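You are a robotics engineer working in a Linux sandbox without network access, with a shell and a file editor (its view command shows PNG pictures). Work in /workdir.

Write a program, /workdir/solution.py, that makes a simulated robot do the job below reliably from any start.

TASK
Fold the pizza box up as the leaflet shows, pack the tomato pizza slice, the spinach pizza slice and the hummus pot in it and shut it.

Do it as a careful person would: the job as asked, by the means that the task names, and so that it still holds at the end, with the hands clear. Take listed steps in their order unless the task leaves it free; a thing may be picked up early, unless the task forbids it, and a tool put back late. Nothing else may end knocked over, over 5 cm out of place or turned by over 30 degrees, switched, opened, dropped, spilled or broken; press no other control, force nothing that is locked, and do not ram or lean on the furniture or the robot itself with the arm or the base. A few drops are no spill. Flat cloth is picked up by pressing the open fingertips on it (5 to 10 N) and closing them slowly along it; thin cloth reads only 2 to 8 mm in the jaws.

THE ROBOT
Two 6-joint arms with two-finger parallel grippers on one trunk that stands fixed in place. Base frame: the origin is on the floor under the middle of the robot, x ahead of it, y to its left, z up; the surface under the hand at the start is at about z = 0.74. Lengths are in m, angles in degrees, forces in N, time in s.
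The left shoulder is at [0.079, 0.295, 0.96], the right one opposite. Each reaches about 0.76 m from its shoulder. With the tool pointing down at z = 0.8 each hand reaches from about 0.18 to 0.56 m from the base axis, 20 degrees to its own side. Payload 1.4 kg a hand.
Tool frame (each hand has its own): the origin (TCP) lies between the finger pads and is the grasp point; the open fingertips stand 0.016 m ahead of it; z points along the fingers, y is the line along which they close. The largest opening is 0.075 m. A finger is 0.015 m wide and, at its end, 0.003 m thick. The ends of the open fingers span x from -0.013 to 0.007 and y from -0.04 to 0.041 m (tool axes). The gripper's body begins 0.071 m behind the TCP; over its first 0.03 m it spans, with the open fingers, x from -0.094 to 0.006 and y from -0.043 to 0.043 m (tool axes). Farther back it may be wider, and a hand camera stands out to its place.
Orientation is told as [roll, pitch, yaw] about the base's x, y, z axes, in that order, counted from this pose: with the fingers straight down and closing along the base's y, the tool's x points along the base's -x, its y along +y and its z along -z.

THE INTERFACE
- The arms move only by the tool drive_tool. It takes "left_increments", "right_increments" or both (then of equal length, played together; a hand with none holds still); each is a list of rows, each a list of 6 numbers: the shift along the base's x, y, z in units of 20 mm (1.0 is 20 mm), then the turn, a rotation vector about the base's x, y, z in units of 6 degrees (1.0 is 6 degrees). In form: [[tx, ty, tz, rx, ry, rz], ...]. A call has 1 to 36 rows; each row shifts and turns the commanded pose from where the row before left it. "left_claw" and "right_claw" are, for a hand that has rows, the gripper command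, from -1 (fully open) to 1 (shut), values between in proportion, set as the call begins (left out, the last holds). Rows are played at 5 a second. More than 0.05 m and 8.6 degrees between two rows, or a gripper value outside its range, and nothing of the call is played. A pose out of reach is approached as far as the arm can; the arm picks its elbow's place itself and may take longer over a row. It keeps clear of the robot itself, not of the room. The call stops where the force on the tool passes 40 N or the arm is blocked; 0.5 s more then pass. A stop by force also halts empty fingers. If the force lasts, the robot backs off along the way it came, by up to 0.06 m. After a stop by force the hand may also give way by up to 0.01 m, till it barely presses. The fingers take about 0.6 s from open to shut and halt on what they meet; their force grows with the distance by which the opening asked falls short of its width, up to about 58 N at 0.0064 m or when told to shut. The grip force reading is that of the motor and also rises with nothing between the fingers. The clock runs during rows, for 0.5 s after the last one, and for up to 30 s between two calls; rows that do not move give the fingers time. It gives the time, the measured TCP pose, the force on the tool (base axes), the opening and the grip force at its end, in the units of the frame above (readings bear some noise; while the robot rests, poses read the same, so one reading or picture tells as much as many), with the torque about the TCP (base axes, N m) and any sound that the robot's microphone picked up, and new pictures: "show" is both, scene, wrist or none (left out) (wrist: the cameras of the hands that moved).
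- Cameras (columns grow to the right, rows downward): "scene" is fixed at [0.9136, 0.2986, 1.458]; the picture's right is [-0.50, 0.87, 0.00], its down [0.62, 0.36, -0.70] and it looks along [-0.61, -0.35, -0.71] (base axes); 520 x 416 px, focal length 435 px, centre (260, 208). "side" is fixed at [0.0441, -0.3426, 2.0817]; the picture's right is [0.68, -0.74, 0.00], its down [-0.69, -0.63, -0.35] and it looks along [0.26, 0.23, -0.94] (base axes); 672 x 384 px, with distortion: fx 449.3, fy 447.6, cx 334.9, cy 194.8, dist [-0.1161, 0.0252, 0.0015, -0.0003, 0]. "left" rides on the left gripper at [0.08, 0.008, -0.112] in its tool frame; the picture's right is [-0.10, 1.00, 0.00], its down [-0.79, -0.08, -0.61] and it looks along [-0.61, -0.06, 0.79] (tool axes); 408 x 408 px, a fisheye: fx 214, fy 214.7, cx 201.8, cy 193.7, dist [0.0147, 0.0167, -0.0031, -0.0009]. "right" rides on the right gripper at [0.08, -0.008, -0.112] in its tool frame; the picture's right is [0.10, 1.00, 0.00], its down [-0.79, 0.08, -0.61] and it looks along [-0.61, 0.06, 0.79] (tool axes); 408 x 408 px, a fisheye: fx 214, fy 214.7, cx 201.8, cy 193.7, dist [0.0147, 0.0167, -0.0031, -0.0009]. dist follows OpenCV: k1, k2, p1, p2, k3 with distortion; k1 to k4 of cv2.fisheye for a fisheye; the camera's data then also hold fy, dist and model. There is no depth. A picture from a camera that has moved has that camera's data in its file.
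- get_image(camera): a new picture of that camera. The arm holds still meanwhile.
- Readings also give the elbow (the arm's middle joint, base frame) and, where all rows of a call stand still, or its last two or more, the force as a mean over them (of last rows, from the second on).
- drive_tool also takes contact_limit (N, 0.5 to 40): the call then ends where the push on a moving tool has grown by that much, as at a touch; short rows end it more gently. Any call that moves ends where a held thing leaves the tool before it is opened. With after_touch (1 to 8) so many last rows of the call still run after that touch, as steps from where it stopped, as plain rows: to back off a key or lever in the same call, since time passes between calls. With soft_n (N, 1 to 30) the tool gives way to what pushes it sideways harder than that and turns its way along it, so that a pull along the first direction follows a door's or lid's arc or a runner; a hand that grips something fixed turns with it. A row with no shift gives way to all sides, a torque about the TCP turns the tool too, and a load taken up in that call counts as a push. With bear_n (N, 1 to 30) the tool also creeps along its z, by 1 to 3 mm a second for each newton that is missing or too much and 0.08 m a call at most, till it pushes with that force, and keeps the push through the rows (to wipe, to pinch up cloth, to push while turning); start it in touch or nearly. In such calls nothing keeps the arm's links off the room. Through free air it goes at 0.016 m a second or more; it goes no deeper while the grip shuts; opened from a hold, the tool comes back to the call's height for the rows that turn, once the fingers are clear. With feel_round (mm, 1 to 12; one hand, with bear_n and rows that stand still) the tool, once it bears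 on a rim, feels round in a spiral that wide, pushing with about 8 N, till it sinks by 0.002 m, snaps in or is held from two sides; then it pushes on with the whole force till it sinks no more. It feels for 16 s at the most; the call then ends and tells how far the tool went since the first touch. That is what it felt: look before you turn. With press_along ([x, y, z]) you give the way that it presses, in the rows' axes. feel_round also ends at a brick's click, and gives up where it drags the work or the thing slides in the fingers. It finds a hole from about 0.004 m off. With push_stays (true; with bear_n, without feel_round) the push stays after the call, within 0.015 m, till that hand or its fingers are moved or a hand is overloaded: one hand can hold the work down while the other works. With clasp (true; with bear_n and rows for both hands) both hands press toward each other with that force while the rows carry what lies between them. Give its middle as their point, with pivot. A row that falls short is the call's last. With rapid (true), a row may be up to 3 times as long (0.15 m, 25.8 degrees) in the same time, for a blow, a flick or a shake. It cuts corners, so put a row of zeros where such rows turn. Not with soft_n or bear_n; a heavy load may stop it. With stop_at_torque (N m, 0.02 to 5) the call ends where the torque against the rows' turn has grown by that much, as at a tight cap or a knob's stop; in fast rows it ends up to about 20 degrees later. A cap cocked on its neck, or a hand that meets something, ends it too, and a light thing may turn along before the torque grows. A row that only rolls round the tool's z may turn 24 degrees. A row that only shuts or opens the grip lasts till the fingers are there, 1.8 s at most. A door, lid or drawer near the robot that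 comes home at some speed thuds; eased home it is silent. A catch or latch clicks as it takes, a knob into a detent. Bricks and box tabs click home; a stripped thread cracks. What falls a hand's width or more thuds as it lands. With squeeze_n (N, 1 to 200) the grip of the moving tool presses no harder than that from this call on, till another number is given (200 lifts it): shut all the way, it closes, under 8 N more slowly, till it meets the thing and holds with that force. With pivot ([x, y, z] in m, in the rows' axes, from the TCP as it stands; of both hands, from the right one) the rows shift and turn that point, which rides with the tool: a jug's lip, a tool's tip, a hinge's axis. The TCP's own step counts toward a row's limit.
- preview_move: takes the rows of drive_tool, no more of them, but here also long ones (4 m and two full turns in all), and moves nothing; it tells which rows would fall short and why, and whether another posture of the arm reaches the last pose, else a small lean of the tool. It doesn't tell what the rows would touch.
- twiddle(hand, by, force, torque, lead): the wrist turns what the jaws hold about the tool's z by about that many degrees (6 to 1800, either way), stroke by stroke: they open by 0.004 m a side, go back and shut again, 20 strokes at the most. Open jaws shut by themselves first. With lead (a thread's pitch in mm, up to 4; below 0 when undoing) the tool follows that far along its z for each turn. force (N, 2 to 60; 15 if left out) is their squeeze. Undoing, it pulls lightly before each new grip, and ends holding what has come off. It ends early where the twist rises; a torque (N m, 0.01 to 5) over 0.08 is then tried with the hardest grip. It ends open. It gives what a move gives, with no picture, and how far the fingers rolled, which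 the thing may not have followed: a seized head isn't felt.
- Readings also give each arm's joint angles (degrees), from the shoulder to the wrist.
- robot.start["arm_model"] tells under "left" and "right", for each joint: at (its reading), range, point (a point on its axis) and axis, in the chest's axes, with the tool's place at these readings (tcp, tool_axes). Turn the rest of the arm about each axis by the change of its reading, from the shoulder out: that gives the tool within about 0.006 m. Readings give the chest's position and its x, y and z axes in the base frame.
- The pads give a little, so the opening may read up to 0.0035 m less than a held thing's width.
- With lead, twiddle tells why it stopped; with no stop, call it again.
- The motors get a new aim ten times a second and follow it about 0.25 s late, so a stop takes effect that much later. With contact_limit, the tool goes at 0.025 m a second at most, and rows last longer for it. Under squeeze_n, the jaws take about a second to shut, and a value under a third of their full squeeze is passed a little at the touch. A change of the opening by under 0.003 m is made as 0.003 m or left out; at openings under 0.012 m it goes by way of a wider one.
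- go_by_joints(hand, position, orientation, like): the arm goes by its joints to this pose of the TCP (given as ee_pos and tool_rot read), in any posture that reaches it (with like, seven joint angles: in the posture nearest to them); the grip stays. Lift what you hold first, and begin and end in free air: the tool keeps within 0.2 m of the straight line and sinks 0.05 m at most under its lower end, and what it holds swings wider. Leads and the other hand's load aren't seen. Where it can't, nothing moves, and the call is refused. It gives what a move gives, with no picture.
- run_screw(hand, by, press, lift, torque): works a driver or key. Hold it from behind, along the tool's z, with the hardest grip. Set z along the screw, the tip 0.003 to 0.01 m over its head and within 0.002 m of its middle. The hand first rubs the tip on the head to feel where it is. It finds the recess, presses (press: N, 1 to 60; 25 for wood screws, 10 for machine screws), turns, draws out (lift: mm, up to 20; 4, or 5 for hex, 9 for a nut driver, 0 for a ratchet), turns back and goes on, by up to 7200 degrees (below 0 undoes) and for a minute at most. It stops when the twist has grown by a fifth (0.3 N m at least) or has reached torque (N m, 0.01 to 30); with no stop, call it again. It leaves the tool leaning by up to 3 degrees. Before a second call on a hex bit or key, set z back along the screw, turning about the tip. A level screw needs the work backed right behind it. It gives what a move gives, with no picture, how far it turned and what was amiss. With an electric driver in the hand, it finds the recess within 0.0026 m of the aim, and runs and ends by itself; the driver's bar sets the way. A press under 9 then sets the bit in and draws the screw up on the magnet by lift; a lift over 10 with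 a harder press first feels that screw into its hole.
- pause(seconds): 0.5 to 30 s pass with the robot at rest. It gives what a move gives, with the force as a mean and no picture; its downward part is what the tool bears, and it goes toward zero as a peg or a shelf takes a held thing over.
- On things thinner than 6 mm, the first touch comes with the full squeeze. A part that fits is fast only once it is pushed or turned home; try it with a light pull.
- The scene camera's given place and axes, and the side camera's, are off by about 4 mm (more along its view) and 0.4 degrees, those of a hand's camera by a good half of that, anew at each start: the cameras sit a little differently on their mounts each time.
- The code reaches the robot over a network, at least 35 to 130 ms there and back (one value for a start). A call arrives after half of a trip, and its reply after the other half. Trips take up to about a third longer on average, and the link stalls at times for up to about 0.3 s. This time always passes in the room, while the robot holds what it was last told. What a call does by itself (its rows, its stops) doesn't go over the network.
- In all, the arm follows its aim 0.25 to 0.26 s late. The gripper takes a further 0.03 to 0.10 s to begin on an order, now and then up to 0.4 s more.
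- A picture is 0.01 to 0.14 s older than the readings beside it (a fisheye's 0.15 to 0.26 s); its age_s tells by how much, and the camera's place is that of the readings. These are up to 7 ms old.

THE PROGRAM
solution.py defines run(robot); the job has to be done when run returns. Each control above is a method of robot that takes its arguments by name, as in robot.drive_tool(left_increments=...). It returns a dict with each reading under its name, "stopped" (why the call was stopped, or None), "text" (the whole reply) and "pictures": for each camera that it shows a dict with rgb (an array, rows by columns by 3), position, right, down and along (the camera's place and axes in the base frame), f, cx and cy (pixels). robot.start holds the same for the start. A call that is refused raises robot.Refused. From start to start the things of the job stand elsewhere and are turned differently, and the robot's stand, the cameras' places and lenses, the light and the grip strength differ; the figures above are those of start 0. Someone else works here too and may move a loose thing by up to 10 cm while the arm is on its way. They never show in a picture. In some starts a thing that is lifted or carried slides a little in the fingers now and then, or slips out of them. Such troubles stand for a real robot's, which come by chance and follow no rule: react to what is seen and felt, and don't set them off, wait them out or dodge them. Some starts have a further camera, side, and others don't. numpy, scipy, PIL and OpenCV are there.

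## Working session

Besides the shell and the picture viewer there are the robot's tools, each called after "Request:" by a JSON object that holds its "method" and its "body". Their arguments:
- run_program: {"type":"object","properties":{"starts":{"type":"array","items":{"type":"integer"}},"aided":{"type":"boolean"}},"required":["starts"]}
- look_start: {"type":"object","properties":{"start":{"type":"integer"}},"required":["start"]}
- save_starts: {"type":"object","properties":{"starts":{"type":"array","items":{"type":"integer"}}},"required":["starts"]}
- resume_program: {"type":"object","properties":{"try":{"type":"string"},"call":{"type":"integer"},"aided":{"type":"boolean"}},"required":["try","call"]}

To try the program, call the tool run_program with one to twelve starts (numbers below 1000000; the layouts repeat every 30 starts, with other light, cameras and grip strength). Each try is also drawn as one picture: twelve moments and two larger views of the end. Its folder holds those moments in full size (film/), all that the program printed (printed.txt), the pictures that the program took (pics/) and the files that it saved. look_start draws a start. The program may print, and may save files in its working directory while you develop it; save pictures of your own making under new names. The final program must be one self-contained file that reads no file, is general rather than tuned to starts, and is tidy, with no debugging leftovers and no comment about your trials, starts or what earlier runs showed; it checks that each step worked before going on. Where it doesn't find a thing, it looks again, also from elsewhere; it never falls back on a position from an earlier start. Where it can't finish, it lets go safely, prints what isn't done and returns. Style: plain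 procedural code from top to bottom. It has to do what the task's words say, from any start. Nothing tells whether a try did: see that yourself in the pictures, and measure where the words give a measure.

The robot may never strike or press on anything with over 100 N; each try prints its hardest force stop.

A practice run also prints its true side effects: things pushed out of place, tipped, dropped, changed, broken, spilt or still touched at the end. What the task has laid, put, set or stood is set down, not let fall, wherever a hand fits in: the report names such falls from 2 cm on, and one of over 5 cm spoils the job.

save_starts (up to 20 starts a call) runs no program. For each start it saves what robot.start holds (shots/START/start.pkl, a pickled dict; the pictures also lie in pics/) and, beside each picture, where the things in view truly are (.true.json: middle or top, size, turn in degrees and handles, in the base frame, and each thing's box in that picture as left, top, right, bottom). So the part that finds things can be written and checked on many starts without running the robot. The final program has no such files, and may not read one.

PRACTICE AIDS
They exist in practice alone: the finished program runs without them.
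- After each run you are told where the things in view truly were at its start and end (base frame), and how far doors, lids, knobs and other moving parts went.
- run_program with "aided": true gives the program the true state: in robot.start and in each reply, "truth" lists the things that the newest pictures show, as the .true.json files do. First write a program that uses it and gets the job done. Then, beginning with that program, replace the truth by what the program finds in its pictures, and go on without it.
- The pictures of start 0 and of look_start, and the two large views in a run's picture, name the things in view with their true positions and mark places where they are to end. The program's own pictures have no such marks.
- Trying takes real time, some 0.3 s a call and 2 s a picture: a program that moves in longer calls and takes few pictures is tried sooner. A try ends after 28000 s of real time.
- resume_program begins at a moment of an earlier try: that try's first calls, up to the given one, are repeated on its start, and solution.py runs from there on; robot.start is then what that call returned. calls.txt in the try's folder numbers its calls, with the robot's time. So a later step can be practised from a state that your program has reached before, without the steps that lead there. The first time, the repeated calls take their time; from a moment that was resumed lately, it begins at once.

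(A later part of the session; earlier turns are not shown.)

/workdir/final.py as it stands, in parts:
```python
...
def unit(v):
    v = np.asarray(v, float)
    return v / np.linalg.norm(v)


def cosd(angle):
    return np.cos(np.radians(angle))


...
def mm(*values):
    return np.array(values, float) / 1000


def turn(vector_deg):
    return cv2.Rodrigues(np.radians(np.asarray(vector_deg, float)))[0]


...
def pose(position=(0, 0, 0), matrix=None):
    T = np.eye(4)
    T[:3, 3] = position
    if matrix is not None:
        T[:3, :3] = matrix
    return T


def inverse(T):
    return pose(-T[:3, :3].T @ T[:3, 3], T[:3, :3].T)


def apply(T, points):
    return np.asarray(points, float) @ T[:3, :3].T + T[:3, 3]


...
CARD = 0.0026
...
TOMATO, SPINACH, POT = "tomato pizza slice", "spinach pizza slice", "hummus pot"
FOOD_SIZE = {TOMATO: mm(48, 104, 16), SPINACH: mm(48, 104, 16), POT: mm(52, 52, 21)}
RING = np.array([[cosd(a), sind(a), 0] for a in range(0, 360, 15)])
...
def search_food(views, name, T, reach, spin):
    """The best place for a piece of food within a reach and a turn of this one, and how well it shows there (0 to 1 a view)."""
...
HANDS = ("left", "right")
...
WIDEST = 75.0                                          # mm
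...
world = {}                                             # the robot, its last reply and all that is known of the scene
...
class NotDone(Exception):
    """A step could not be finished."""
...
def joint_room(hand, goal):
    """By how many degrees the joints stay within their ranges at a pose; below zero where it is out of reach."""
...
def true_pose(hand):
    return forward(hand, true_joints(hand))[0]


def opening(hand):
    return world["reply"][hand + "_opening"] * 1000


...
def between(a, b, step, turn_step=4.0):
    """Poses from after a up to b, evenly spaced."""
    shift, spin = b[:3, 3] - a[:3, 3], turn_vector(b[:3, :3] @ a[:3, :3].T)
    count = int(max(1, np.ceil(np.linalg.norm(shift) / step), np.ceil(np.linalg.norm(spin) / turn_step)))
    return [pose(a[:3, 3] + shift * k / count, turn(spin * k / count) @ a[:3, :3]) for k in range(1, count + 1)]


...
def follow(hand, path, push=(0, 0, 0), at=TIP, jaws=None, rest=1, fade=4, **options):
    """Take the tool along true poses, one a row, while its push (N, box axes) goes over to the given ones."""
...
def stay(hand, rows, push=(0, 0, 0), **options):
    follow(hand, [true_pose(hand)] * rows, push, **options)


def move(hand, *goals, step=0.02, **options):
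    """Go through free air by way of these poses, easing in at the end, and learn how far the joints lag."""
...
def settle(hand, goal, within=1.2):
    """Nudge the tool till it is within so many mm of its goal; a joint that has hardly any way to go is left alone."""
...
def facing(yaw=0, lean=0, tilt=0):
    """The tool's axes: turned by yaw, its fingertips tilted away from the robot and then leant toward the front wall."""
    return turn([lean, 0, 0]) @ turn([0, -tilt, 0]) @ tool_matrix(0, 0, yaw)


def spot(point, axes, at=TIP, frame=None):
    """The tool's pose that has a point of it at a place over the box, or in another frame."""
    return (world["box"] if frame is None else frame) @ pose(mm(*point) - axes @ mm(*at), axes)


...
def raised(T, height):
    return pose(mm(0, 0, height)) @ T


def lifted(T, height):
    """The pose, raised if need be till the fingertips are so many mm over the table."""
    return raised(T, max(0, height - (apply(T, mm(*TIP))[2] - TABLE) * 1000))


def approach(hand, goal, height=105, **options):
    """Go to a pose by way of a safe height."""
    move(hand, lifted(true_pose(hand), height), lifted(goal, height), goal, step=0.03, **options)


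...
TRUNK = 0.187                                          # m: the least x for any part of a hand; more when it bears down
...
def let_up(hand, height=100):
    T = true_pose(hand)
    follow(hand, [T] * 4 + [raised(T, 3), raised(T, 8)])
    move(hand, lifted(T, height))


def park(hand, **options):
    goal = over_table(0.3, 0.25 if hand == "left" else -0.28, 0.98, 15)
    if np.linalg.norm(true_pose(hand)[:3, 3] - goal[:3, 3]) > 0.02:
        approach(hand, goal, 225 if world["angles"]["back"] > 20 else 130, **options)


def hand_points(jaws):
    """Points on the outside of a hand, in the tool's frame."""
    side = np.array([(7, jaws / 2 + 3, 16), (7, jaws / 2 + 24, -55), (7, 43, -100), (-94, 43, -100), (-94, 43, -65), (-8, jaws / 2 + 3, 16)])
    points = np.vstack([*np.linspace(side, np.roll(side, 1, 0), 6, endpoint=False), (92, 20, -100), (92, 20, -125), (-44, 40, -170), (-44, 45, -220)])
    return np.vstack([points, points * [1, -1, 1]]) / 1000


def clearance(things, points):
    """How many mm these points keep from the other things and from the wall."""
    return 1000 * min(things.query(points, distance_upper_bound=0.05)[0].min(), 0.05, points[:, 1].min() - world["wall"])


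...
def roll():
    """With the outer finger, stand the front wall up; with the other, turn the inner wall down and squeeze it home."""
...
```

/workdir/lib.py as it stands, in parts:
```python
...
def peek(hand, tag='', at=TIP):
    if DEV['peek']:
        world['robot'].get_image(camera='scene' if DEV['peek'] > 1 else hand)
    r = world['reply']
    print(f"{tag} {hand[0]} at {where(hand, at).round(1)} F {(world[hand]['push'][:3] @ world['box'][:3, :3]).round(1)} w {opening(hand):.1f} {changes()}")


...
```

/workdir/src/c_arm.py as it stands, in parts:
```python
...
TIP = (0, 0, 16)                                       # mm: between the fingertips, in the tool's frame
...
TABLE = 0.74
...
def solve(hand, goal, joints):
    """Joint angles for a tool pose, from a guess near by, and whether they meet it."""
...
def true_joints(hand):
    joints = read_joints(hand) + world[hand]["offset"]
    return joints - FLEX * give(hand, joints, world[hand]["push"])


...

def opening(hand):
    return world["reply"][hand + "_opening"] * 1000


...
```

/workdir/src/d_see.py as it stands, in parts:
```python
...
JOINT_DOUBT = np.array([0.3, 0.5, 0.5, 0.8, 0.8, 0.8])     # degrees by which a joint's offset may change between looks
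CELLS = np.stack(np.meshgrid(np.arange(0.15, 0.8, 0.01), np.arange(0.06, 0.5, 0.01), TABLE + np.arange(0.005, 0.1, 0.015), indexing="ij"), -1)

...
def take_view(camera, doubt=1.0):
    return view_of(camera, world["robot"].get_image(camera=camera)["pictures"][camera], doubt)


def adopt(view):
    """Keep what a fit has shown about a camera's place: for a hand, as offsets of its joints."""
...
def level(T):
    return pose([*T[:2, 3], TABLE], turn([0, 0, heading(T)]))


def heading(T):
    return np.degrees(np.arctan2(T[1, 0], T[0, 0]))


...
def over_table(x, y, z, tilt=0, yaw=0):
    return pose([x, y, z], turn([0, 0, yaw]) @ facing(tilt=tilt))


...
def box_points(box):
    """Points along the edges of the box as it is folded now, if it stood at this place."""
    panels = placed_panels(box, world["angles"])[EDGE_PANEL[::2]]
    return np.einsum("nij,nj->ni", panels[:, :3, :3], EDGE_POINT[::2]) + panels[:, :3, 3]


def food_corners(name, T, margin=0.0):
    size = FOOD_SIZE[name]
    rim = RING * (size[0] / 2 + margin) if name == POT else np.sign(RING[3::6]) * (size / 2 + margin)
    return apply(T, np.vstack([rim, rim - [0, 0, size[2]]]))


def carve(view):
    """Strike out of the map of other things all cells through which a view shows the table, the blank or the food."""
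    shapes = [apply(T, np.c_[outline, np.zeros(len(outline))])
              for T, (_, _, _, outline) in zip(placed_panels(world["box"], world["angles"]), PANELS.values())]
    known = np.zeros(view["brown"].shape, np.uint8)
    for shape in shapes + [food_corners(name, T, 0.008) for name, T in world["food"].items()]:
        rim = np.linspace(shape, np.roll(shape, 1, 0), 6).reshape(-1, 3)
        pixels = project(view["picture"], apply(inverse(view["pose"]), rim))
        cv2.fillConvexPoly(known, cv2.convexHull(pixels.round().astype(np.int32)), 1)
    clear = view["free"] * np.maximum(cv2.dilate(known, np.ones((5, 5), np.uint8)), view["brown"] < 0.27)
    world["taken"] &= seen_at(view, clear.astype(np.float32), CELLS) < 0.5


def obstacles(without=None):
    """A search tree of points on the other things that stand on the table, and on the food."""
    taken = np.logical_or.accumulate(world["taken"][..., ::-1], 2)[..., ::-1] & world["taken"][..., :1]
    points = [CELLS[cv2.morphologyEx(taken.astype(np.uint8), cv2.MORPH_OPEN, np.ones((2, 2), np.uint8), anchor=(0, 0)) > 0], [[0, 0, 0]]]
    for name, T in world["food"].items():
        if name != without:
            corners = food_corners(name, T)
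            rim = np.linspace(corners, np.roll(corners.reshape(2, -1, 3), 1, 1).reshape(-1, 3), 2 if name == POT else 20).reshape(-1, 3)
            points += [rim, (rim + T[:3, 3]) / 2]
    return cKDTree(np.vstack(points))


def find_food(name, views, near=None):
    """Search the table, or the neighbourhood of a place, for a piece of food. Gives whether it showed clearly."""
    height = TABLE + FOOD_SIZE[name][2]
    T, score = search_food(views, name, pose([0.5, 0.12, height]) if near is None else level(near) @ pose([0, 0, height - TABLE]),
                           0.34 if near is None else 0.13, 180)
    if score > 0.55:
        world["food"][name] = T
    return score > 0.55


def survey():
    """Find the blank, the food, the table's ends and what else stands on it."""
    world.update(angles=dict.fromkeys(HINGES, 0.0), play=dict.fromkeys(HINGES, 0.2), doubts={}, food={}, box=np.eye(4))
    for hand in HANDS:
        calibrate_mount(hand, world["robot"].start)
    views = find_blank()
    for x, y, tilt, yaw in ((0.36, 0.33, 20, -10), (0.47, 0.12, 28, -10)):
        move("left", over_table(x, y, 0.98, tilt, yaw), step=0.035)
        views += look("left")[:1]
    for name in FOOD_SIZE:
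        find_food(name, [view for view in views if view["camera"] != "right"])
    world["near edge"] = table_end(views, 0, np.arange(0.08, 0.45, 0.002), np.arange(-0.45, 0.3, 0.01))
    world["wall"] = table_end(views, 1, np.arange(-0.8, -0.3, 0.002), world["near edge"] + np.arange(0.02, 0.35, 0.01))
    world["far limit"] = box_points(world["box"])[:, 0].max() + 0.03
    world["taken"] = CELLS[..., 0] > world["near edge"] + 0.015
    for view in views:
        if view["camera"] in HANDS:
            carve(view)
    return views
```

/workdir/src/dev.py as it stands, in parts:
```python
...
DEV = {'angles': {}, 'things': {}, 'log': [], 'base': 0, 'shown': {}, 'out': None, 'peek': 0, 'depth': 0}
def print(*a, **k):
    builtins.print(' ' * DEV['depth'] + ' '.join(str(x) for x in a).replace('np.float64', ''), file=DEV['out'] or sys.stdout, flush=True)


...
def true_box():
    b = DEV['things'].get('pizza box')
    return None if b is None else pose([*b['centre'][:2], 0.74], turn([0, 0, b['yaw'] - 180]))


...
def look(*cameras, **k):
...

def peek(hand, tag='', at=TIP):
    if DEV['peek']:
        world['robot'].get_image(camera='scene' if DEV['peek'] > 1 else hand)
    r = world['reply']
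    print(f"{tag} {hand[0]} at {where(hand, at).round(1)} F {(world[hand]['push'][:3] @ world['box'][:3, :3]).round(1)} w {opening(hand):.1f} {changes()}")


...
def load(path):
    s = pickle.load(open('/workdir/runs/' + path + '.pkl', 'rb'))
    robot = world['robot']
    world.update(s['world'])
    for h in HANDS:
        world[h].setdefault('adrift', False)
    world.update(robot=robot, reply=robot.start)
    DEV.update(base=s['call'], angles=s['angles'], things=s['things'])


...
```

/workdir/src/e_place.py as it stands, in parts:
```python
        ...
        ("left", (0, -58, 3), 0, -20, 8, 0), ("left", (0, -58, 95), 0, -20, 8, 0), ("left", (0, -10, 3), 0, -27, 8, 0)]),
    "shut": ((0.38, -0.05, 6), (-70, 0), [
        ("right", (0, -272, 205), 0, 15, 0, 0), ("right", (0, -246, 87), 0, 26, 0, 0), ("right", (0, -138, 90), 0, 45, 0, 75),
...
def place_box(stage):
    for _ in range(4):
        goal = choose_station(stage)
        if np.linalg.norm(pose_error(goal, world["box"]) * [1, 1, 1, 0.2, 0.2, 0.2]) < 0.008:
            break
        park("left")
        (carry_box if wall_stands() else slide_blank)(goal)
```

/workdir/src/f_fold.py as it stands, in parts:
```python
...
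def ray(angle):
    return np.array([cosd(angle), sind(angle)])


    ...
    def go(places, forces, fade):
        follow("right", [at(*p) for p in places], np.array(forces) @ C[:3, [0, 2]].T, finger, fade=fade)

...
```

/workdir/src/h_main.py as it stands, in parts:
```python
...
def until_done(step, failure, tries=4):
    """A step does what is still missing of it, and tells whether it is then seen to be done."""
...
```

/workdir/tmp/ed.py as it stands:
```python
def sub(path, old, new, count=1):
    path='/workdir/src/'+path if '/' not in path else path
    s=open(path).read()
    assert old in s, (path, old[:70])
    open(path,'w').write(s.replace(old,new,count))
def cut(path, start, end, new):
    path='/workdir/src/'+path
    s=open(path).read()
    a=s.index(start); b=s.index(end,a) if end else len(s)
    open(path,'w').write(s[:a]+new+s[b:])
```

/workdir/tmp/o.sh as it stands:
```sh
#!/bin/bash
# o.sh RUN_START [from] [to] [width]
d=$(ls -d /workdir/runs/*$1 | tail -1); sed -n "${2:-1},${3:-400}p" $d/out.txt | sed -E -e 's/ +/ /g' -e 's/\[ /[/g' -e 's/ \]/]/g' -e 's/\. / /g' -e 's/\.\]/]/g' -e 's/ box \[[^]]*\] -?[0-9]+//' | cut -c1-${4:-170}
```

View /workdir/runs/079_start14/film.png

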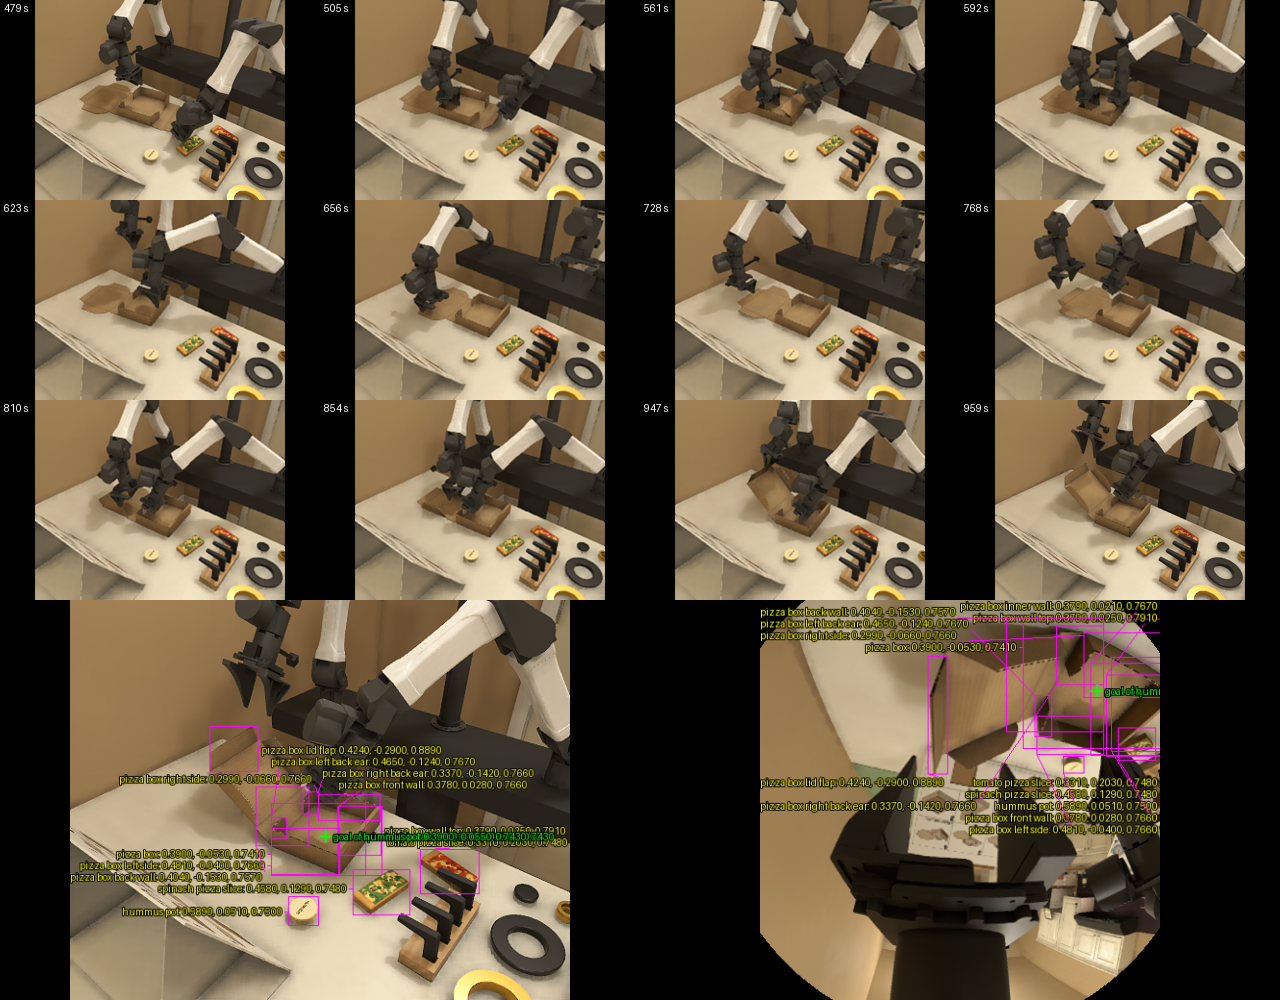

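```bash
cd /workdir && cat tmp/plan.py tmp/lay.py tmp/t1.py; cat runs/078_start14/out.txt | cut -c1-160 | head -40; sed -n '/^def script/,$p' runs/078_start14/solution.py
```

```text
import sys; sys.path.insert(0,'/workdir')
from lib import *
import lib
sys.path.insert(0,'/workdir/tmp')
from lay import truth
class R: pass
for s in range(30):
    r=R(); r.start=pickle.load(open(f'/workdir/shots/{s}/start.pkl','rb')); start_arms(r)
    d=truth(s); b=d['pizza box']
    world.update(angles=dict.fromkeys(HINGES,0.0),cameras={},food={n:pose([*d[n]['centre'][:2],TABLE+FOOD_SIZE[n][2]],turn([0,0,d[n]['yaw']])) for n in FOOD_SIZE if n in d})
    world['box']=pose([*b['centre'][:2],TABLE],turn([0,0,b['yaw']-180]))
    for h in HANDS: calibrate_mount(h,r.start)
    views=[view_of(c,p) for c,p in r.start['pictures'].items()]
    world["near edge"] = table_end(views, 0, np.arange(0.08, 0.45, 0.002), np.arange(-0.45, 0.3, 0.01))
    world["wall"] = table_end(views, 1, np.arange(-0.8, -0.3, 0.002), world["near edge"] + np.arange(0.02, 0.35, 0.01))
    world["far limit"] = box_points(world["box"])[:, 0].max() + 0.03
    world['taken']=np.zeros(CELLS.shape[:3],bool)
    if 'drying block' in d:
        c=d['drying block']['centre']; world['taken']=(abs(CELLS[...,0]-c[0])<0.09)&(abs(CELLS[...,1]-c[1]+.005)<0.04)&(CELLS[...,2]<0.825)
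    line=f"{s:2d} e {world['near edge']:.2f} w {world['wall']:.2f} ({b['centre'][0]:.2f} {b['centre'][1]:.2f} {heading(world['box']):3.0f})"; t=time.time()
    for stage,then in (('start',{'near side':90,'near front ear':-25,'near back ear':-25}),('sides',{'far side':90,'inner':14}),('ears',dict.fromkeys(EARS,85)),('front',dict(front=90,top=90,inner=90)),('lid',{'far wing':90,'near wing':90,'flap':45,'back':40}),('shut',{})):
        B=lib._choose(stage); c=station_cost(stage,B,obstacles(),np.inf)
        line+=f" | {'stay' if B is world['box'] else f'{B[0,3]:.2f} {B[1,3]:.2f} {heading(B):.0f}'} c{c:.0f}"
        world['box']=B; world['angles'].update(then)
    print(line,f'{time.time()-t:.1f}s')
import json,glob,numpy as np
def truth(s):
    d={}
    for f in sorted(glob.glob(f'/workdir/shots/{s}/pics/*.true.json')):
        j=json.load(open(f))
        for t in (j if isinstance(j,list) else j['things']):
            if t['name']=='leaflet' and t['centre'][1]>0.3: continue
            d.setdefault(t['name'],t)
    return d
if __name__=='__main__':
  for s in range(30):
    d=truth(s); b=d['pizza box']; g=lambda n:(d[n]['centre'][:2],int(d[n]['yaw'])) if n in d else None
    print(s,b['centre'][:2],int((b['yaw'])%360-180),'leaf',g('leaflet'),'T',g('tomato pizza slice'),'S',g('spinach pizza slice'),'H',g('hummus pot')[0] if g('hummus pot') else None,'rack',g('drying block'))
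import numpy as np
from scipy.optimize import minimize
rng=np.random.default_rng(0)
def R(a): return np.array([[np.cos(a),-np.sin(a)],[np.sin(a),np.cos(a)]])
C=np.array([[1,1],[1,-1],[-1,-1],[-1,1]])*[24,52.]
def sd(P,c,a):
    q=np.abs((P-c)@R(a))-[24,52]; return np.linalg.norm(np.maximum(q,0),axis=-1)+np.minimum(q.max(-1),0)
def cons(x):
    g=x[-1]; out=[]
    S=[(x[0:2],x[2]),(x[3:5],x[5])]; p=x[6:8]
    for k,(c,a) in enumerate(S):
        P=C@R(a).T+c
        out+=list(78-np.abs(P[:,0]))+list(63-np.abs(P[:,1]+1.7))
        rim=np.linspace(P,np.roll(P,1,0),5).reshape(-1,2)
        out+=list(sd(rim,*S[1-k])-g)+[sd(p,c,a)-26-g]
        F=np.array([[s*42,y] for s in(-1,1) for y in(-10,10)])@R(a).T+c
        out+=list(90-np.abs(F[:,0]))+list(73.5-F[:,1])+list(F[:,1]+82)
    F=np.array([[s*30,y] for s in(-1,1) for y in(-12,12)])@R(S[1][1]).T+S[1][0]
    out+=list(sd(F,*S[0])-g+1)
    return np.array(out+[52-abs(p[0]),37-abs(p[1]+1.7)])
res=[]
for _ in range(150):
    x=np.r_[rng.uniform(-40,40,2),rng.uniform(0,3.14),rng.uniform(-40,40,2),rng.uniform(0,3.14),rng.uniform(-40,40,2),0]
    r=minimize(lambda x:-x[-1],x,constraints={'type':'ineq','fun':cons},method='SLSQP',options={'maxiter':80})
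    if cons(r.x).min()>-0.2: res.append(r.x)
res.sort(key=lambda x:-x[-1]); last=99
for x in res:
    if last-x[-1]>0.15 and x[-1]>2:
        last=x[-1]; y=x.copy(); y[[2,5]]=np.degrees(y[[2,5]])%180; print(y.round(1))
{'name': 'spinach pizza slice', 'centre': [0.458, 0.129, 0.748], 'size': [0.048, 0.104, 0.016], 'yaw': -101.0, 'tilt': 0, 'foot_top_z': [0.74, 0.756]}
{'name': 'hummus pot', 'centre': [0.589, 0.051, 0.75], 'size': [0.052, 0.052, 0.021], 'yaw': 6.0, 'tilt': 0, 'foot_top_z': [0.74, 0.761]}
look#0 left 0.85 corr [ 2. -1. -1.] box [0.391, -0.055] 8 err [-5.  4.] -1.1 {nbe: 84, back: 39, nfe: 85, nw: 89, ns: 87, lid: 2, fbe: 81, flap: 46, fw: 87, fro
True [454. 132. 756.] [455. 134. 756.] (array([0.5, 0.1, 0.7]), -101.0, 0)
down [455.8 131.7 757.2] (array([0.5, 0.1, 0.7]), -101.0, 0)
dragged [454.6 166.4 755.8] (array([0.5, 0.2, 0.7]), -101.0, 0)
look#1 left 0.66 corr [-0. -1.  1.] box [0.391, -0.055] 8 err [-4.  4.] -1.0  
True [593.  46. 761.] [586.  53. 761.] (array([0.6, 0.1, 0.8]), 6.0, 0)
down [596.3  45.2 766.9] (array([0.6, 0.1, 0.8]), 6.0, 0)
dragged [547.5  55.5 766.6] (array([0.5, 0.1, 0.8]), 5.0, 0)
end: call 510 t 978.8 real 22 s cpu 2 s
def script():
    load('076_start14/03_stand_back')
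    park('right')
    def T(n):
        t = DEV['things'][n]; return np.array(t['centre']), t['yaw'], t['tilt']
    print({k: v for k, v in DEV['things'][SPINACH].items() if k != 'box'})
    print({k: v for k, v in DEV['things'][POT].items() if k != 'box'})
    for name, tilt, way, press in ((SPINACH, 10, (-0.0, 0.035, 0), 3), (POT, 28, (-0.05, 0.01, 0), 3)):
        F = world['food'][name]
        base = pose(F[:3, 3])
        yaw = np.degrees(np.arctan2(F[1, 3] - 0.3, F[0, 3] - 0.06))
        axes = turn([0, 0, yaw]) @ facing(tilt=tilt)
        def at(z): return spot((0, 0, z), axes, (7, 0, 16), frame=base)
        approach('left', at(80), jaws=0, squeeze_n=200)
        views = look('left')
        print(find_food(name, views, F), (world['food'][name][:3, 3] * 1000).round(), (F[:3, 3] * 1000).round(), T(name))
        base = pose(world['food'][name][:3, 3])
        move('left', at(12)); settle('left', at(12), 2)
        move('left', at(0), step=0.004, push=(0, 0, 0))
        follow('left', [at(0)] * 4, (0, 0, -press))
        world['robot'].get_image(camera='left')
        print('down', (apply(true_pose('left'), mm(7, 0, 16)) * 1000).round(1), T(name))
        P = true_pose('left')
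        follow('left', between(P, pose(way) @ P, 0.003), 0.5 * press * unit(way) @ world['box'][:3, :3] - [0, 0, press], fade=1)
        world['robot'].get_image(camera='left')
        print('dragged', (apply(true_pose('left'), mm(7, 0, 16)) * 1000).round(1), T(name))
        let_up('left')


run = dev_run
```

```bash
cd /workdir && cat > src/g_pack.py <<'EOF'
from f_fold import *


# ---------------------------------------------------------------- packing the food

PAD = (0, 0, 7)                                        # mm: the point between the pads that takes the middle of a piece
PLACES = {TOMATO: (-27, -37), SPINACH: (-27, 29), POT: (53, -4)}
BAYS = {TOMATO: ((-86, -76), (30, -7)), SPINACH: ((-86, -20), (30, 68)), POT: ((-86, -76), (86, 68))}


def width(name):
    return FOOD_SIZE[name][0] * 1000


def foot(name, T, spin=0.0):
    """The frame under the middle of a piece; x runs along a slice."""
    return T @ pose([0, 0, -FOOD_SIZE[name][2]], turn([0, 0, 90 + spin]))


def foot_like(name, frame):
    """The frame under a piece as it was last seen, turned as nearly like this one as its shape allows."""
    spin = heading(frame) - heading(foot(name, world["food"][name]))
    return foot(name, world["food"][name], spin if name == POT else 180 * np.round(spin / 180))


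def holding(frame, tilt, z=0.0):
    return spot((0, 0, 10 + z), facing(tilt=tilt), PAD, frame)


def leeway(hand, T, jaws, things):
    """How much room a pose leaves: mm from other things and the trunk, and degrees in the joints, also a little higher."""
    points = apply(T, hand_points(jaws))
    room = min(clearance(things, points) - 4, 1000 * (points[points[:, 2] < 0.88, 0].min(initial=1) - TRUNK))
    for height in (0, 60):
        room = room if room < 0 else min(room, joint_room(hand, raised(T, height)) - 3)
    return room


def choose_grip(name, T, things):
    """The best way to take a piece that lies so, and to set it into the box: its leeway, frame and tilt."""
    place = world["box"] @ pose(mm(*PLACES[name], 2.6))
    tilts = [tilt for tilt in ((23, 27, 31) if name == POT else range(0, 36, 7)) if joint_room("left", holding(place, tilt, 60)) > 3]
    grips = [(leeway("left", holding(foot(name, T, spin), tilt), width(name) + 18, things), foot(name, T, spin), tilt)
             for spin in range(0, 360, 15 if name == POT else 180) for tilt in tilts]
    return max(grips, key=lambda grip: grip[0] if grip[0] < 0 else 20 + min(grip[0], 14) - abs(grip[2] - 10) / 5, default=(-90, T, 0))


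def seek(name):
    """Look for a piece of food from one place after another."""
    world["food"].pop(name, None)
    for x, y, tilt, yaw in LOOKOUTS:
        approach("left", over_table(x, y, 0.98, tilt, yaw), jaws=WIDEST, squeeze_n=200)
        views = [take_view(camera) for camera in ("left", *world["cameras"])]
        if find_food(name, views):
            carve(views[0])
            return
    raise NotDone(f"the {name} was not found")


def see_food(name, hand):
    """Find a piece anew from where the hand is. Gives whether it still lies where it was thought to."""
    before, view = world["food"][name], take_view(hand)
    if not find_food(name, [view], before):
        seek(name)
        return False
    carve(view)
    now = world["food"][name]
    return np.linalg.norm((now - before)[:2, 3]) < 0.02 and (name == POT or abs(now[:3, 0] @ before[:3, 0]) > cosd(15))


def touch_down(hand, T, press):
    """Lower the tool from close above till it bears lightly. Gives by how many mm it stays above the pose."""
    move(hand, T, step=0.005, push=(0, 0, 0))
    follow(hand, [raised(T, -1)] * 4, (0, 0, -press))
    return (true_pose(hand) - T)[2, 3] * 1000


def way_in(name, things):
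    """The shortest clear way over the table to where a piece can be picked up."""
    T = world["food"][name]
    least = min(8, clearance(things, food_rim(name, T)) - 1)
    home = heading(pose()) + np.degrees(np.arctan2(*(mm(380, 130) - T[:2, 3])[::-1]))
    for length in (0.02, 0.04, 0.06, 0.09, 0.12, 0.16, 0.2):
        for bearing in (0, 25, -25, 50, -50, 80, -80, 120, -120, 180):
            goal = pose([*length * ray(home + bearing), 0]) @ T
            if (clearance(things, np.vstack([food_rim(name, P) for P in between(T, goal, 0.01)])) >= least
                    and goal[0, 3] > world["near edge"] + 0.05 and choose_grip(name, goal, things)[0] > 5):
                return (goal - T)[:3, 3]
    return np.r_[0.04 * ray(home), 0]


def draw_in(name):
    """Slide a piece, under the lightly pressing fingertips, toward where it can be picked up."""
    def at(z):
        T = world["food"][name]
        return spot(along * np.sign(T[:3, 1] @ axis) * T[:3, 1] + (0, 0, z), axes, (7, 0, 16), pose(T[:3, 3]))

    things, axis, touches = obstacles(name), world["food"][name][:3, 1], []
    way = way_in(name, things)
    for hand in HANDS:
        bearing = np.degrees(np.arctan2(*(world["food"][name][:2, 3] - world[hand]["points"][0, :2])[::-1]))
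        for along in (0, 12, -12) if name == POT else (0, 18, -18, 36, -36):
            for tilt in range(10, 51, 8):
                axes = turn([0, 0, bearing]) @ facing(tilt=tilt)
                room = min(10, leeway(hand, at(0), 0, things))
                touches.append((room - 30 * (room < 0) - abs(along) / 12 - tilt / 20 - 3 * (hand == "right"), hand, along, axes))
    _, hand, along, axes = max(touches, key=lambda touch: touch[0])
    park("left" if hand == "right" else "right")
    approach(hand, at(60), 105 if hand == "left" else 200, jaws=0, squeeze_n=200)
    if see_food(name, hand):
        move(hand, at(14))
        settle(hand, at(14), 2)
        touch_down(hand, at(0), 3)
        T, follows = true_pose(hand), 0.94 if name == POT else 0.66
        way = unit(way) * min(np.linalg.norm(way) / follows, 0.09 if name == POT else 0.055)
        follow(hand, between(T, pose(way) @ T, 0.003), 1.5 * unit(way) @ world["box"][:3, :3] - [0, 0, 3], fade=1)
        world["food"][name] = pose((true_pose(hand) - T)[:3, 3] * [follows, follows, 0]) @ world["food"][name]
        let_up(hand, 80)
        see_food(name, hand)
    park("right")


def pick(name, frame, tilt):
    """Take a piece by its sides. Gives where it sits in the hand, or None."""
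    approach("left", holding(frame, tilt, 60), jaws=width(name) + 18, squeeze_n=200)
    for z in (32, 27):
        if not see_food(name, "left"):
            return None
        frame = foot_like(name, frame)
        move("left", holding(frame, tilt, z), step=0.01)
        settle("left", holding(frame, tilt, z), 1.5)
    high = touch_down("left", holding(frame, tilt), 1.5)
    peek("left", f"down {high:.1f}")
    if high < 11:
        correct("left", raised(true_pose("left"), -high))
        if see_food(name, "left") and abs(apply(inverse(true_pose("left")), world["food"][name][:3, 3])[1]) < 0.012:
            for _ in range(3):
                if opening("left") > width(name) + 1:
                    stay("left", 6, jaws=0, squeeze_n=5 if name == POT else 3.5)
                    peek("left", "shut")
            if holds(name):
                return inverse(true_pose("left")) @ world["food"][name]
    stay("left", 3, jaws=width(name) + 18, squeeze_n=200)
    move("left", lifted(true_pose("left"), 60))
    return None


def holds(name):
    return -9 < opening("left") - width(name) < 3


def place_for(name):
    """Where in the box a piece goes: its usual place, or a little farther from what is packed already."""
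    outline = apply(inverse(foot(name, pose())), food_rim(name, pose()))[:, :2] * 1000
    outline = np.vstack([outline, [(x, side * (width(name) / 2 + 8)) for x in (-8, 8) for side in (-1, 1)]])
    shifts = np.stack(np.meshgrid(*[np.arange(-6.0, 7)] * 2), -1).reshape(-1, 2)
    points = (shifts + PLACES[name])[:, None] + outline
    others = np.vstack([[1, 1, 0]] + [food_rim(other, T) for other, T in world["packed"].items()])[:, :2] * 1000
    room = np.min([cKDTree(others).query(points)[0], 86 - np.abs(points[..., 0]), 68 - np.abs(points[..., 1] + 3)], 0).min(1)
    return shifts[np.argmax(np.minimum(room, 6) - 0.15 * np.linalg.norm(shifts, axis=1))] + PLACES[name]


def set_down(name, T):
    """Lower the held piece till it lies, and let go. Does not let go of a piece that has come to rest too high."""
    move("left", raised(T, 22), step=0.01)
    settle("left", raised(T, 22), 1.2)
    high = touch_down("left", T, 1.5)
    peek("left", f"set {high:.1f}")
    if high < 10:
        stay("left", 4, jaws=width(name) + 7, squeeze_n=200)
    move("left", raised(true_pose("left"), 65 - high), step=0.012)
    return high < 10


def put(name, grip):
    """Carry the held piece over the walls, see how it sits in the hand, and lay it in the box."""
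    def goal():
        level_grip = inverse(true_pose("left")) @ level(foot_like(name, world["box"]))
        return world["box"] @ pose(mm(*place_for(name), 2.6)) @ inverse(level_grip @ pose([0, 0, 0]))

    raise NotImplementedError
EOF
grep -n "def adopt" -A10 src/d_see.py
```

```text
25:def adopt(view):
26-    """Keep what a fit has shown about a camera's place: for a hand, as offsets of its joints."""
27-    if view["camera"] in HANDS:
28-        arm = world[view["camera"]]
29-        arm["offset"] = arm["offset"] + solve(view["camera"], view["pose"] @ inverse(arm["mount"]), view["joints"])[0] - view["joints"]
30-    else:
31-        world["cameras"].setdefault(view["camera"], view["pose"])
32-
33-
34-def level(T):
35-    return pose([*T[:2, 3], TABLE], turn([0, 0, heading(T)]))
```

```bash
cd /workdir && cat > tmp/t.py <<'EOF'
import sys; sys.path.insert(0,'/workdir/tmp')
from ed import *
cut('d_see.py','def adopt(view):','def level(T):','''def adopt(view):
    """Keep what a fit has shown about a camera's place."""
    if view["camera"] in HANDS:
        correct(view["camera"], view["pose"] @ inverse(world[view["camera"]]["mount"]), view["joints"])
    else:
        world["cameras"].setdefault(view["camera"], view["pose"])


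''')
sub('c_arm.py','def opening(hand):','''def correct(hand, T, joints):
    """Learn the joints' offsets from where the tool is found to be at these angles."""
    world[hand]["offset"] = world[hand]["offset"] + solve(hand, T, joints)[0] - joints


def opening(hand):''')
cut('d_see.py','def food_corners(name','def carve(view):','''def food_rim(name, T, margin=0.0):
    """Points round the top and the bottom of a piece."""
    size = FOOD_SIZE[name]
    corners = np.sign(RING[3::6]) * (size / 2 + margin)
    rim = RING * (size[0] / 2 + margin) if name == POT else np.linspace(corners, np.roll(corners, 1, 0), 20).reshape(-1, 3)
    return apply(T, np.vstack([rim, rim - [0, 0, size[2]]]))


''')
sub('d_see.py','food_corners(name, T, 0.008)','food_rim(name, T, 0.008)')
cut('d_see.py','def obstacles(without=None):','def survey():','''def obstacles(without=None):
    """A search tree of points on the things on the table: all but the box, or all but one piece of food."""
    taken = np.logical_or.accumulate(world["taken"][..., ::-1], 2)[..., ::-1] & world["taken"][..., :1]
    points = [CELLS[cv2.morphologyEx(taken.astype(np.uint8), cv2.MORPH_OPEN, np.ones((2, 2), np.uint8), anchor=(0, 0)) > 0], [[0, 0, 0]]]
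    points += [food_rim(name, T, margin) for name, T in world["food"].items() if name != without for margin in (0, -0.012)]
    if without:
        points += [box_points(world["box"])] + [food_rim(name, world["box"] @ T) for name, T in world["packed"].items()]
    return cKDTree(np.vstack(points))


def find_food(name, views, near=None):
    """Search the table, or the neighbourhood of a place, for a piece of food. Gives whether it showed clearly."""
    T = pose([0.5, 0.12, TABLE]) if near is None else level(near)
    in_box = near is not None and (np.abs(apply(inverse(world["box"]), T[:3, 3])) < 0.085).all()
    T, score = search_food(views, name, T @ pose([0, 0, FOOD_SIZE[name][2] + CARD * in_box]), 0.34 if near is None else 0.13, 180)
    if score > 0.55:
        world["food"][name] = T
    return score > 0.55


''')
sub('d_see.py','food={}, box=np.eye(4))','food={}, packed={}, box=np.eye(4))')
sub('d_see.py','for x, y, tilt, yaw in ((0.36, 0.33, 20, -10), (0.47, 0.12, 28, -10)):','for x, y, tilt, yaw in LOOKOUTS[:2]:')
sub('d_see.py','CELLS = np','LOOKOUTS = ((0.36, 0.33, 20, -10), (0.47, 0.12, 28, -10), (0.36, 0.0, 10, -10), (0.26, 0.17, 0, 0), (0.52, 0.0, 35, -25))\nCELLS = np')
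sub('g_pack.py','heading(pose()) + ','')
cut('g_pack.py','def pick(name','def holds(name)','''def pick(name, frame, tilt):
    """Take a piece by its sides. Gives how far along the fingers' breadth its middle lies, or None."""
    approach("left", holding(frame, tilt, 60), jaws=width(name) + 18, squeeze_n=200)
    for z in (32, 27):
        if not see_food(name, "left"):
            return None
        frame = foot_like(name, frame)
        move("left", holding(frame, tilt, z), step=0.01)
        settle("left", holding(frame, tilt, z), 1.5)
    high = touch_down("left", holding(frame, tilt), 1.5)
    peek("left", f"down {high:.1f}")
    if high < 11:
        correct("left", raised(true_pose("left"), -high), true_joints("left"))
        if not see_food(name, "left"):
            return None
        off = (world["food"][name][:3, 3] - apply(true_pose("left"), mm(*PAD))) @ frame[:3, :3]
        for _ in range(3):
            if opening("left") > width(name) + 1 and np.abs(off[:2]).max() < 0.014:
                stay("left", 6, jaws=0, squeeze_n=5 if name == POT else 3.5)
                peek("left", f"shut {off * 1000}")
        if holds(name):
            return off[0]
    stay("left", 3, jaws=width(name) + 18, squeeze_n=200)
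    move("left", lifted(true_pose("left"), 60))
    return None


''')
cut('g_pack.py','def put(name, grip):',None,'''def carry(name, goal):
    """Take the held piece to a pose, no higher than the things on the way require."""
    things, load = obstacles(name), np.vstack([hand_points(60), RING * 0.055 + mm(*TIP), RING * 0.03 + mm(*TIP)])
    for height in (66, 100, 130):
        ends = lifted(true_pose("left"), height), lifted(goal, height)
        if clearance(things, np.vstack([apply(T, load) for T in between(*ends, 0.015, 10)])) > 9:
            break
    move("left", *ends, goal, step=0.015)


def put(name, tilt, along):
    """Bring the held piece over its place, see how it sits in the hand, and lay it in the box. Gives whether it got there."""
    def goal(z, shift=0):
        return holding(world["box"] @ pose(mm(*place_for(name) + (shift, 0), 2.6)) @ inverse(seat), tilt, z)

    seat = pose([along, 0, 0])
    carry(name, goal(62))
    if not holds(name):
        return False
    views = look("left")
    frame = true_pose("left") @ inverse(holding(pose(), tilt))
    T, score = search_food(views[:1], name, frame @ seat @ inverse(foot(name, pose())), 0.024, 15)
    print("in hand", (inverse(frame) @ foot(name, T))[:3, 3] * 1000, heading(inverse(frame) @ foot(name, T)), score, along * 1000)
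    if score > 0.4:
        seat = inverse(frame) @ foot(name, T)
        seat = pose(seat[:3, 3]) if name == POT else seat
    for shift in (0, 3, -3):
        if holds(name) and set_down(name, goal(0, shift)):
            world["food"][name] = world["box"] @ pose(mm(*place_for(name), 2.6)) @ inverse(foot(name, pose()))
            return True
    return False


def review(views, name):
    """Count a piece as packed if it is seen to lie in its part of the box."""
    if name in world["packed"]:
        world["food"][name] = world["box"] @ world["packed"].pop(name)
    if find_food(name, views, world["food"][name]):
        rim = apply(inverse(world["box"]), food_rim(name, world["food"][name]))[:, :2] * 1000
        print(name, "rim", rim.min(0), rim.max(0))
        if (rim > BAYS[name][0]).all() and (rim < BAYS[name][1]).all():
            world["packed"][name] = inverse(world["box"]) @ world["food"].pop(name)


def fetch(name):
    """Bring a piece within reach, pick it up and lay it in the box; put it back if that fails with the piece in hand."""
    for _ in range(8):
        rating, frame, tilt = choose_grip(name, world["food"][name], obstacles(name))
        print("grip", name, round(rating, 1), frame[:2, 3] * 1000, round(heading(frame)), tilt)
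        along = pick(name, frame, tilt) if rating > 0 else draw_in(name)
        if along is not None:
            break
    else:
        return False
    back = true_pose("left")
    try:
        return put(name, tilt, along)
    finally:
        if name in world["food"] and holds(name) and world["reply"]["left_grasp_force"] > 1.5:
            carry(name, raised(back, 40))
            set_down(name, back)


def pack(name):
    if name not in world["packed"]:
        place_box("pack")
        park("right")
        if name not in world["food"]:
            seek(name)
        if not fetch(name):
            seek(name)
        approach("left", spot((-10, 0, 110), facing(tilt=10)), jaws=WIDEST, squeeze_n=200)
        views = look("left")
        for piece in [name, *world["packed"]]:
            review(views, piece)
    return name in world["packed"]
''')
sub('e_place.py','''    "shut": ((0.38''','''    "pack": ((0.38, -0.05, 6), (-70, 0), [
        ("left", (-27, -37, 5), 0, 0, 21, 55), ("left", (-27, -37, 75), 0, 0, 0, 55), ("left", (53, -4, 5), 0, 0, 23, 60),
        ("left", (53, -4, 75), 0, 0, 23, 60)]),
    "shut": ((0.38''')
sub('dev.py',"        world[h].setdefault('adrift', False)\n","        world[h].setdefault('adrift', False)\n    world.setdefault('packed', {})\n")
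sub('dev.py',"def peek(hand","""def food_truth():
    B = true_box()
    out = []
    for n in FOOD_SIZE:
        t = DEV['things'].get(n)
        if t:
            p = apply(inverse(B), t['centre']) * 1000
            out.append(f"{n[0]} {p.round(0)} {(t['yaw'] - heading(B)) % 180:.0f}" + (f" tilt {t['tilt']}" if t['tilt'] else ''))
    return ' | '.join(out)


def peek(hand""")
sub('h_main.py','from f_fold','from g_pack')
EOF
python3 tmp/t.py && ./build.py - <<'EOF'
load('079_start14/02_stand_back')
DEV['peek'] = 1
for name in PLACES:
    until_done(lambda: pack(name), name, 2)
    print(food_truth())
EOF
```

```text
1882 lines
```

Request:
{"method": "resume_program", "body": {"try": "079_start14", "call": 497, "aided": true}}

```text
start 14: the program ran to its end; ended at 1320 s after 238 calls; force stops 0; side effects: none; picture: runs/080_start14/film.png
truly, at the start (base frame, m): pizza box middle [0.429, -0.143, 0.741], turned 141.0 degrees; tomato pizza slice middle [0.331, 0.203, 0.748], turned 167.0 degrees; pizza box inside top [0.428, -0.145, 0.743], turned 141.0 degrees; spinach pizza slice middle [0.458, 0.129, 0.748], turned -101.0 degrees; hummus pot middle [0.589, 0.051, 0.75], turned 6.0 degrees; pizza box right back ear middle [0.272, -0.153, 0.741], turned to 0.0 degrees (shut 90.0, open 0.0); pan support middle [0.409, 0.244, 0.781], turned 90.0 degrees; pizza box back wall middle [0.363, -0.226, 0.741], turned to -0.0 degrees (shut 90.0, open 0.0); pizza box right front ear middle [0.406, 0.013, 0.741], turned to -0.0 degrees (shut 90.0, open 0.0); pizza box right lid wing middle [0.215, -0.241, 0.741], turned to 0.0 degrees (shut 90.0, open 0.0); pizza box right side middle [0.338, -0.071, 0.741], turned to 0.0 degrees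 (shut 90.0, open 0.0); pan support middle [0.453, 0.244, 0.781], turned 90.0 degrees; pizza box lid middle [0.299, -0.305, 0.741], turned to 0.0 degrees (shut 90.0, open 0.0); pan support middle [0.497, 0.244, 0.781], turned 90.0 degrees; drying block middle [0.475, 0.258, 0.752], turned -90.0 degrees; pizza box left back ear middle [0.453, -0.298, 0.741], turned to 0.0 degrees (shut 90.0, open 0.0)
truly, at the end (base frame, m): pizza box middle [0.395, -0.03, 0.741], turned -173.0 degrees; tomato pizza slice middle [0.371, -0.07, 0.751], turned -83.0 degrees; pizza box inside top [0.395, -0.032, 0.743], turned -173.0 degrees; spinach pizza slice middle [0.368, -0.011, 0.751], turned -85.0 degrees; hummus pot middle [0.589, 0.051, 0.75], turned 6.0 degrees; pizza box wall top middle [0.386, 0.048, 0.791], turned to 82.1 degrees (shut 90.0, open 0.0); pizza box right side middle [0.304, -0.041, 0.766], turned to 89.7 degrees (shut 90.0, open 0.0); pizza box inner wall middle [0.386, 0.044, 0.767], turned to 97.0 degrees (shut 90.0, open 0.0); pizza box front wall middle [0.385, 0.051, 0.766], turned to 89.5 degrees (shut 90.0, open 0.0); pizza box right back ear middle [0.341, -0.117, 0.766], turned to 85.6 degrees (shut 90.0, open 0.0); pizza box back wall middle [0.407, -0.13, 0.757], turned to 38.2 degrees (shut 90.0, open 0.0); pizza box lid flap middle [0.423, -0.271, 0.886], turned to 46.3 degrees (shut 90.0, open 0.0); pizza box left side middle [0.486, -0.019, 0.766], turned to 88.8 degrees (shut 90.0, open 0.0); pizza box left back ear middle [0.469, -0.103, 0.767], turned to 84.4 degrees (shut 90.0, open 0.0); pizza box right lid wing middle [0.328, -0.211, 0.836], turned to 88.5 degrees (shut 90.0, open 0.0); pizza box lid middle [0.416, -0.209, 0.819], turned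 to -0.3 degrees (shut 90.0, open 0.0)
truly, parts that move: pizza box right back ear turns from 90 (shut) to 0 (open) degrees: 0 at the start, 0 to 89.7 on the way, 85.6 at the end; pizza box back wall turns from 90 (shut) to 0 (open) degrees: -0 at the start, -0.4 to 90.2 on the way, 38.2 at the end; pizza box right front ear turns from 90 (shut) to 0 (open) degrees: -0 at the start, -0 to 89.6 on the way, 89.6 at the end; pizza box right lid wing turns from 90 (shut) to 0 (open) degrees: 0 at the start, 0 to 154.2 on the way, 88.5 at the end; pizza box right side turns from 90 (shut) to 0 (open) degrees: 0 at the start, 0 to 90.3 on the way, 89.7 at the end; pizza box lid turns from 90 (shut) to 0 (open) degrees: 0 at the start, -0.3 to 11.7 on the way, -0.3 at the end; pizza box left back ear turns from 90 (shut) to 0 (open) degrees: 0 at the start, 0 to 89.7 on the way, 84.4 at the end; pizza box wall top turns from 90 (shut) to 0 (open) degrees: 82 at the start, 82 to 82.1 on the way, 82.1 at the end
```

```bash
cd /workdir && tmp/o.sh _start14 1 140
```

```text
> pack tomato pizza slice
 > fetch tomato pizza slice
 grip tomato pizza slice 15.4 [328.8 207.5] -103 7
 > pick tomato pizza slice 7
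 down 1.1 l at [-32.2 264.1 2.2] F [0 0 -1.5] w 66.4 {nbe: 85, back: 39, nfe: 90, nw: 88, ns: 89, fbe: 84, flap: 46, fw: 87, front: 90, fs: 89, top: 82, inner: 97, ffe: 9
 shut [-0.6 0.9 6] l at [-33.4 263.7 1.2] F [0 0 0] w 41.2 
 > put tomato pizza slice 7
 look#0 left 0.83 corr [-2 -0 -4] err [-4 6] -0.6 OFF {front: 96/90}
 in hand [-0.8 2.3 0] -0.9999999999999863 0.7827747 -0.563331729918573
 set 2.0 l at [-25.7 -34.8 5.7] F [0 0 -1.5] w 41.2 
 look#1 left 0.86 corr [-1 -1 2] err [-4 4] -0.5 OFF {front: 96/90}
 tomato pizza slice rim [-78.9 -59.2] [25.9 -9.7]
saved 01_pack_tomato_pizza_slice at call 526 t 1008.7
t [-27 -37 11] 91 | s [93 170 8] 71 | h [211 74 10] 178
> pack spinach pizza slice
 > fetch spinach pizza slice
 grip spinach pizza slice 34.4 [454.8 133.9] -11 7
 > pick spinach pizza slice 7
 down 0.8 l at [86.5 168.9 1.9] F [0 0 -1.5] w 66.1 
 shut [-1.1 1.4 6] l at [86.7 168.6 1.8] F [0 0 0] w 44.7 
 > put spinach pizza slice 7
 look#2 left 0.84 corr [3 0 1] err [-4 4] -0.5 OFF {front: 96/90}
 in hand [-1.1 2.3 0] 1.999999999999987 0.8965056 -1.070252071115753
 set 2.9 l at [-21.5 24.7 6.6] F [0 0 -1.5] w 41.2 
 look#3 left 0.86 corr [-0 0 -0] err [-4 3] -0.4 OFF {front: 96/90}
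 spinach pizza slice rim [-74.3 1.5] [29.7 49.5]
 tomato pizza slice rim [-78.8 -59.1] [25.3 -10.8]
saved 02_pack_spinach_pizza_slice at call 550 t 1045.3
t [-27 -37 11] 91 | s [-22 21 11] 88 | h [211 74 10] 178
> pack hummus pot
 > fetch hummus pot
 grip hummus pot 14.8 [586 53.2] -30 27
 > pick hummus pot 27
 grip hummus pot 14.7 [586.8 54.5] -30 27
 > pick hummus pot 27
 grip hummus pot 15.1 [586 54] -30 27
 > pick hummus pot 27
 grip hummus pot 15.1 [586 54] -30 27
 > pick hummus pot 27
 grip hummus pot 15.1 [586 54] -30 27
 > pick hummus pot 27
 grip hummus pot 15.1 [586 54] -30 27
 > pick hummus pot 27
 grip hummus pot 15.1 [586 54] -30 27
 > pick hummus pot 27
 grip hummus pot 15.1 [586 54] -30 27
 > pick hummus pot 27
 look#4 left 0.85 corr [0 0 0] err [-4 3] -0.4 OFF {front: 96/90}
 spinach pizza slice rim [-75.2 -4.6] [30.4 47.1]
 tomato pizza slice rim [-78.3 -58.8] [25.8 -10.6]
saved 03_pack_hummus_pot at call 638 t 1169.6
> pack hummus pot
 station pack 0.380 -0.025 6 cost 0, here 19
 > carry_box 
 look#5 right 0.89 corr [4 -1 3] err [-7 5] -0.8 OFF {ns: 95/89, front: 97/90}
 look#6 right 0.93 corr [-1 0 -1] err [-10 4] -1.0 OFF {front: 97/90}
 > fetch hummus pot
 grip hummus pot 15.0 [586 54] -30 27
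 > pick hummus pot 27
 grip hummus pot 15.0 [586 54] -30 27
 > pick hummus pot 27
 grip hummus pot 15.0 [586 54] -30 27
 > pick hummus pot 27
 grip hummus pot 15.0 [586 54] -30 27
 > pick hummus pot 27
 grip hummus pot 15.0 [586 54] -30 27
 > pick hummus pot 27
 grip hummus pot 15.0 [586 54] -30 27
 > pick hummus pot 27
 grip hummus pot 15.0 [586 54] -30 27
 > pick hummus pot 27
 grip hummus pot 15.0 [586 54] -30 27
 > pick hummus pot 27
 look#7 left 0.86 corr [-4 0 0] err [-8 4] -1.0 OFF {front: 96/90}
 hummus pot rim [178.3 34.1] [230 85.8]
 tomato pizza slice rim [-79.1 -59.4] [25 -11.1]
saved 04_pack_hummus_pot at call 735 t 1320.2
Traceback (most recent call last):
 File "solution.py", line 2070, in dev_run
 script()
 ~~~~~~^^
 File "solution.py", line 2082, in script
 until_done(lambda: pack(name), name, 2)
 ~~~~~~~~~~^^^^^^^^^^^^^^^^^^^^^^^^^^^^^
 File "solution.py", line 1881, in until_done
 raise NotDone(failure)
<run_path>.NotDone: hummus pot

end: call 735 t 1320.2 real 233 s cpu 18 s
```

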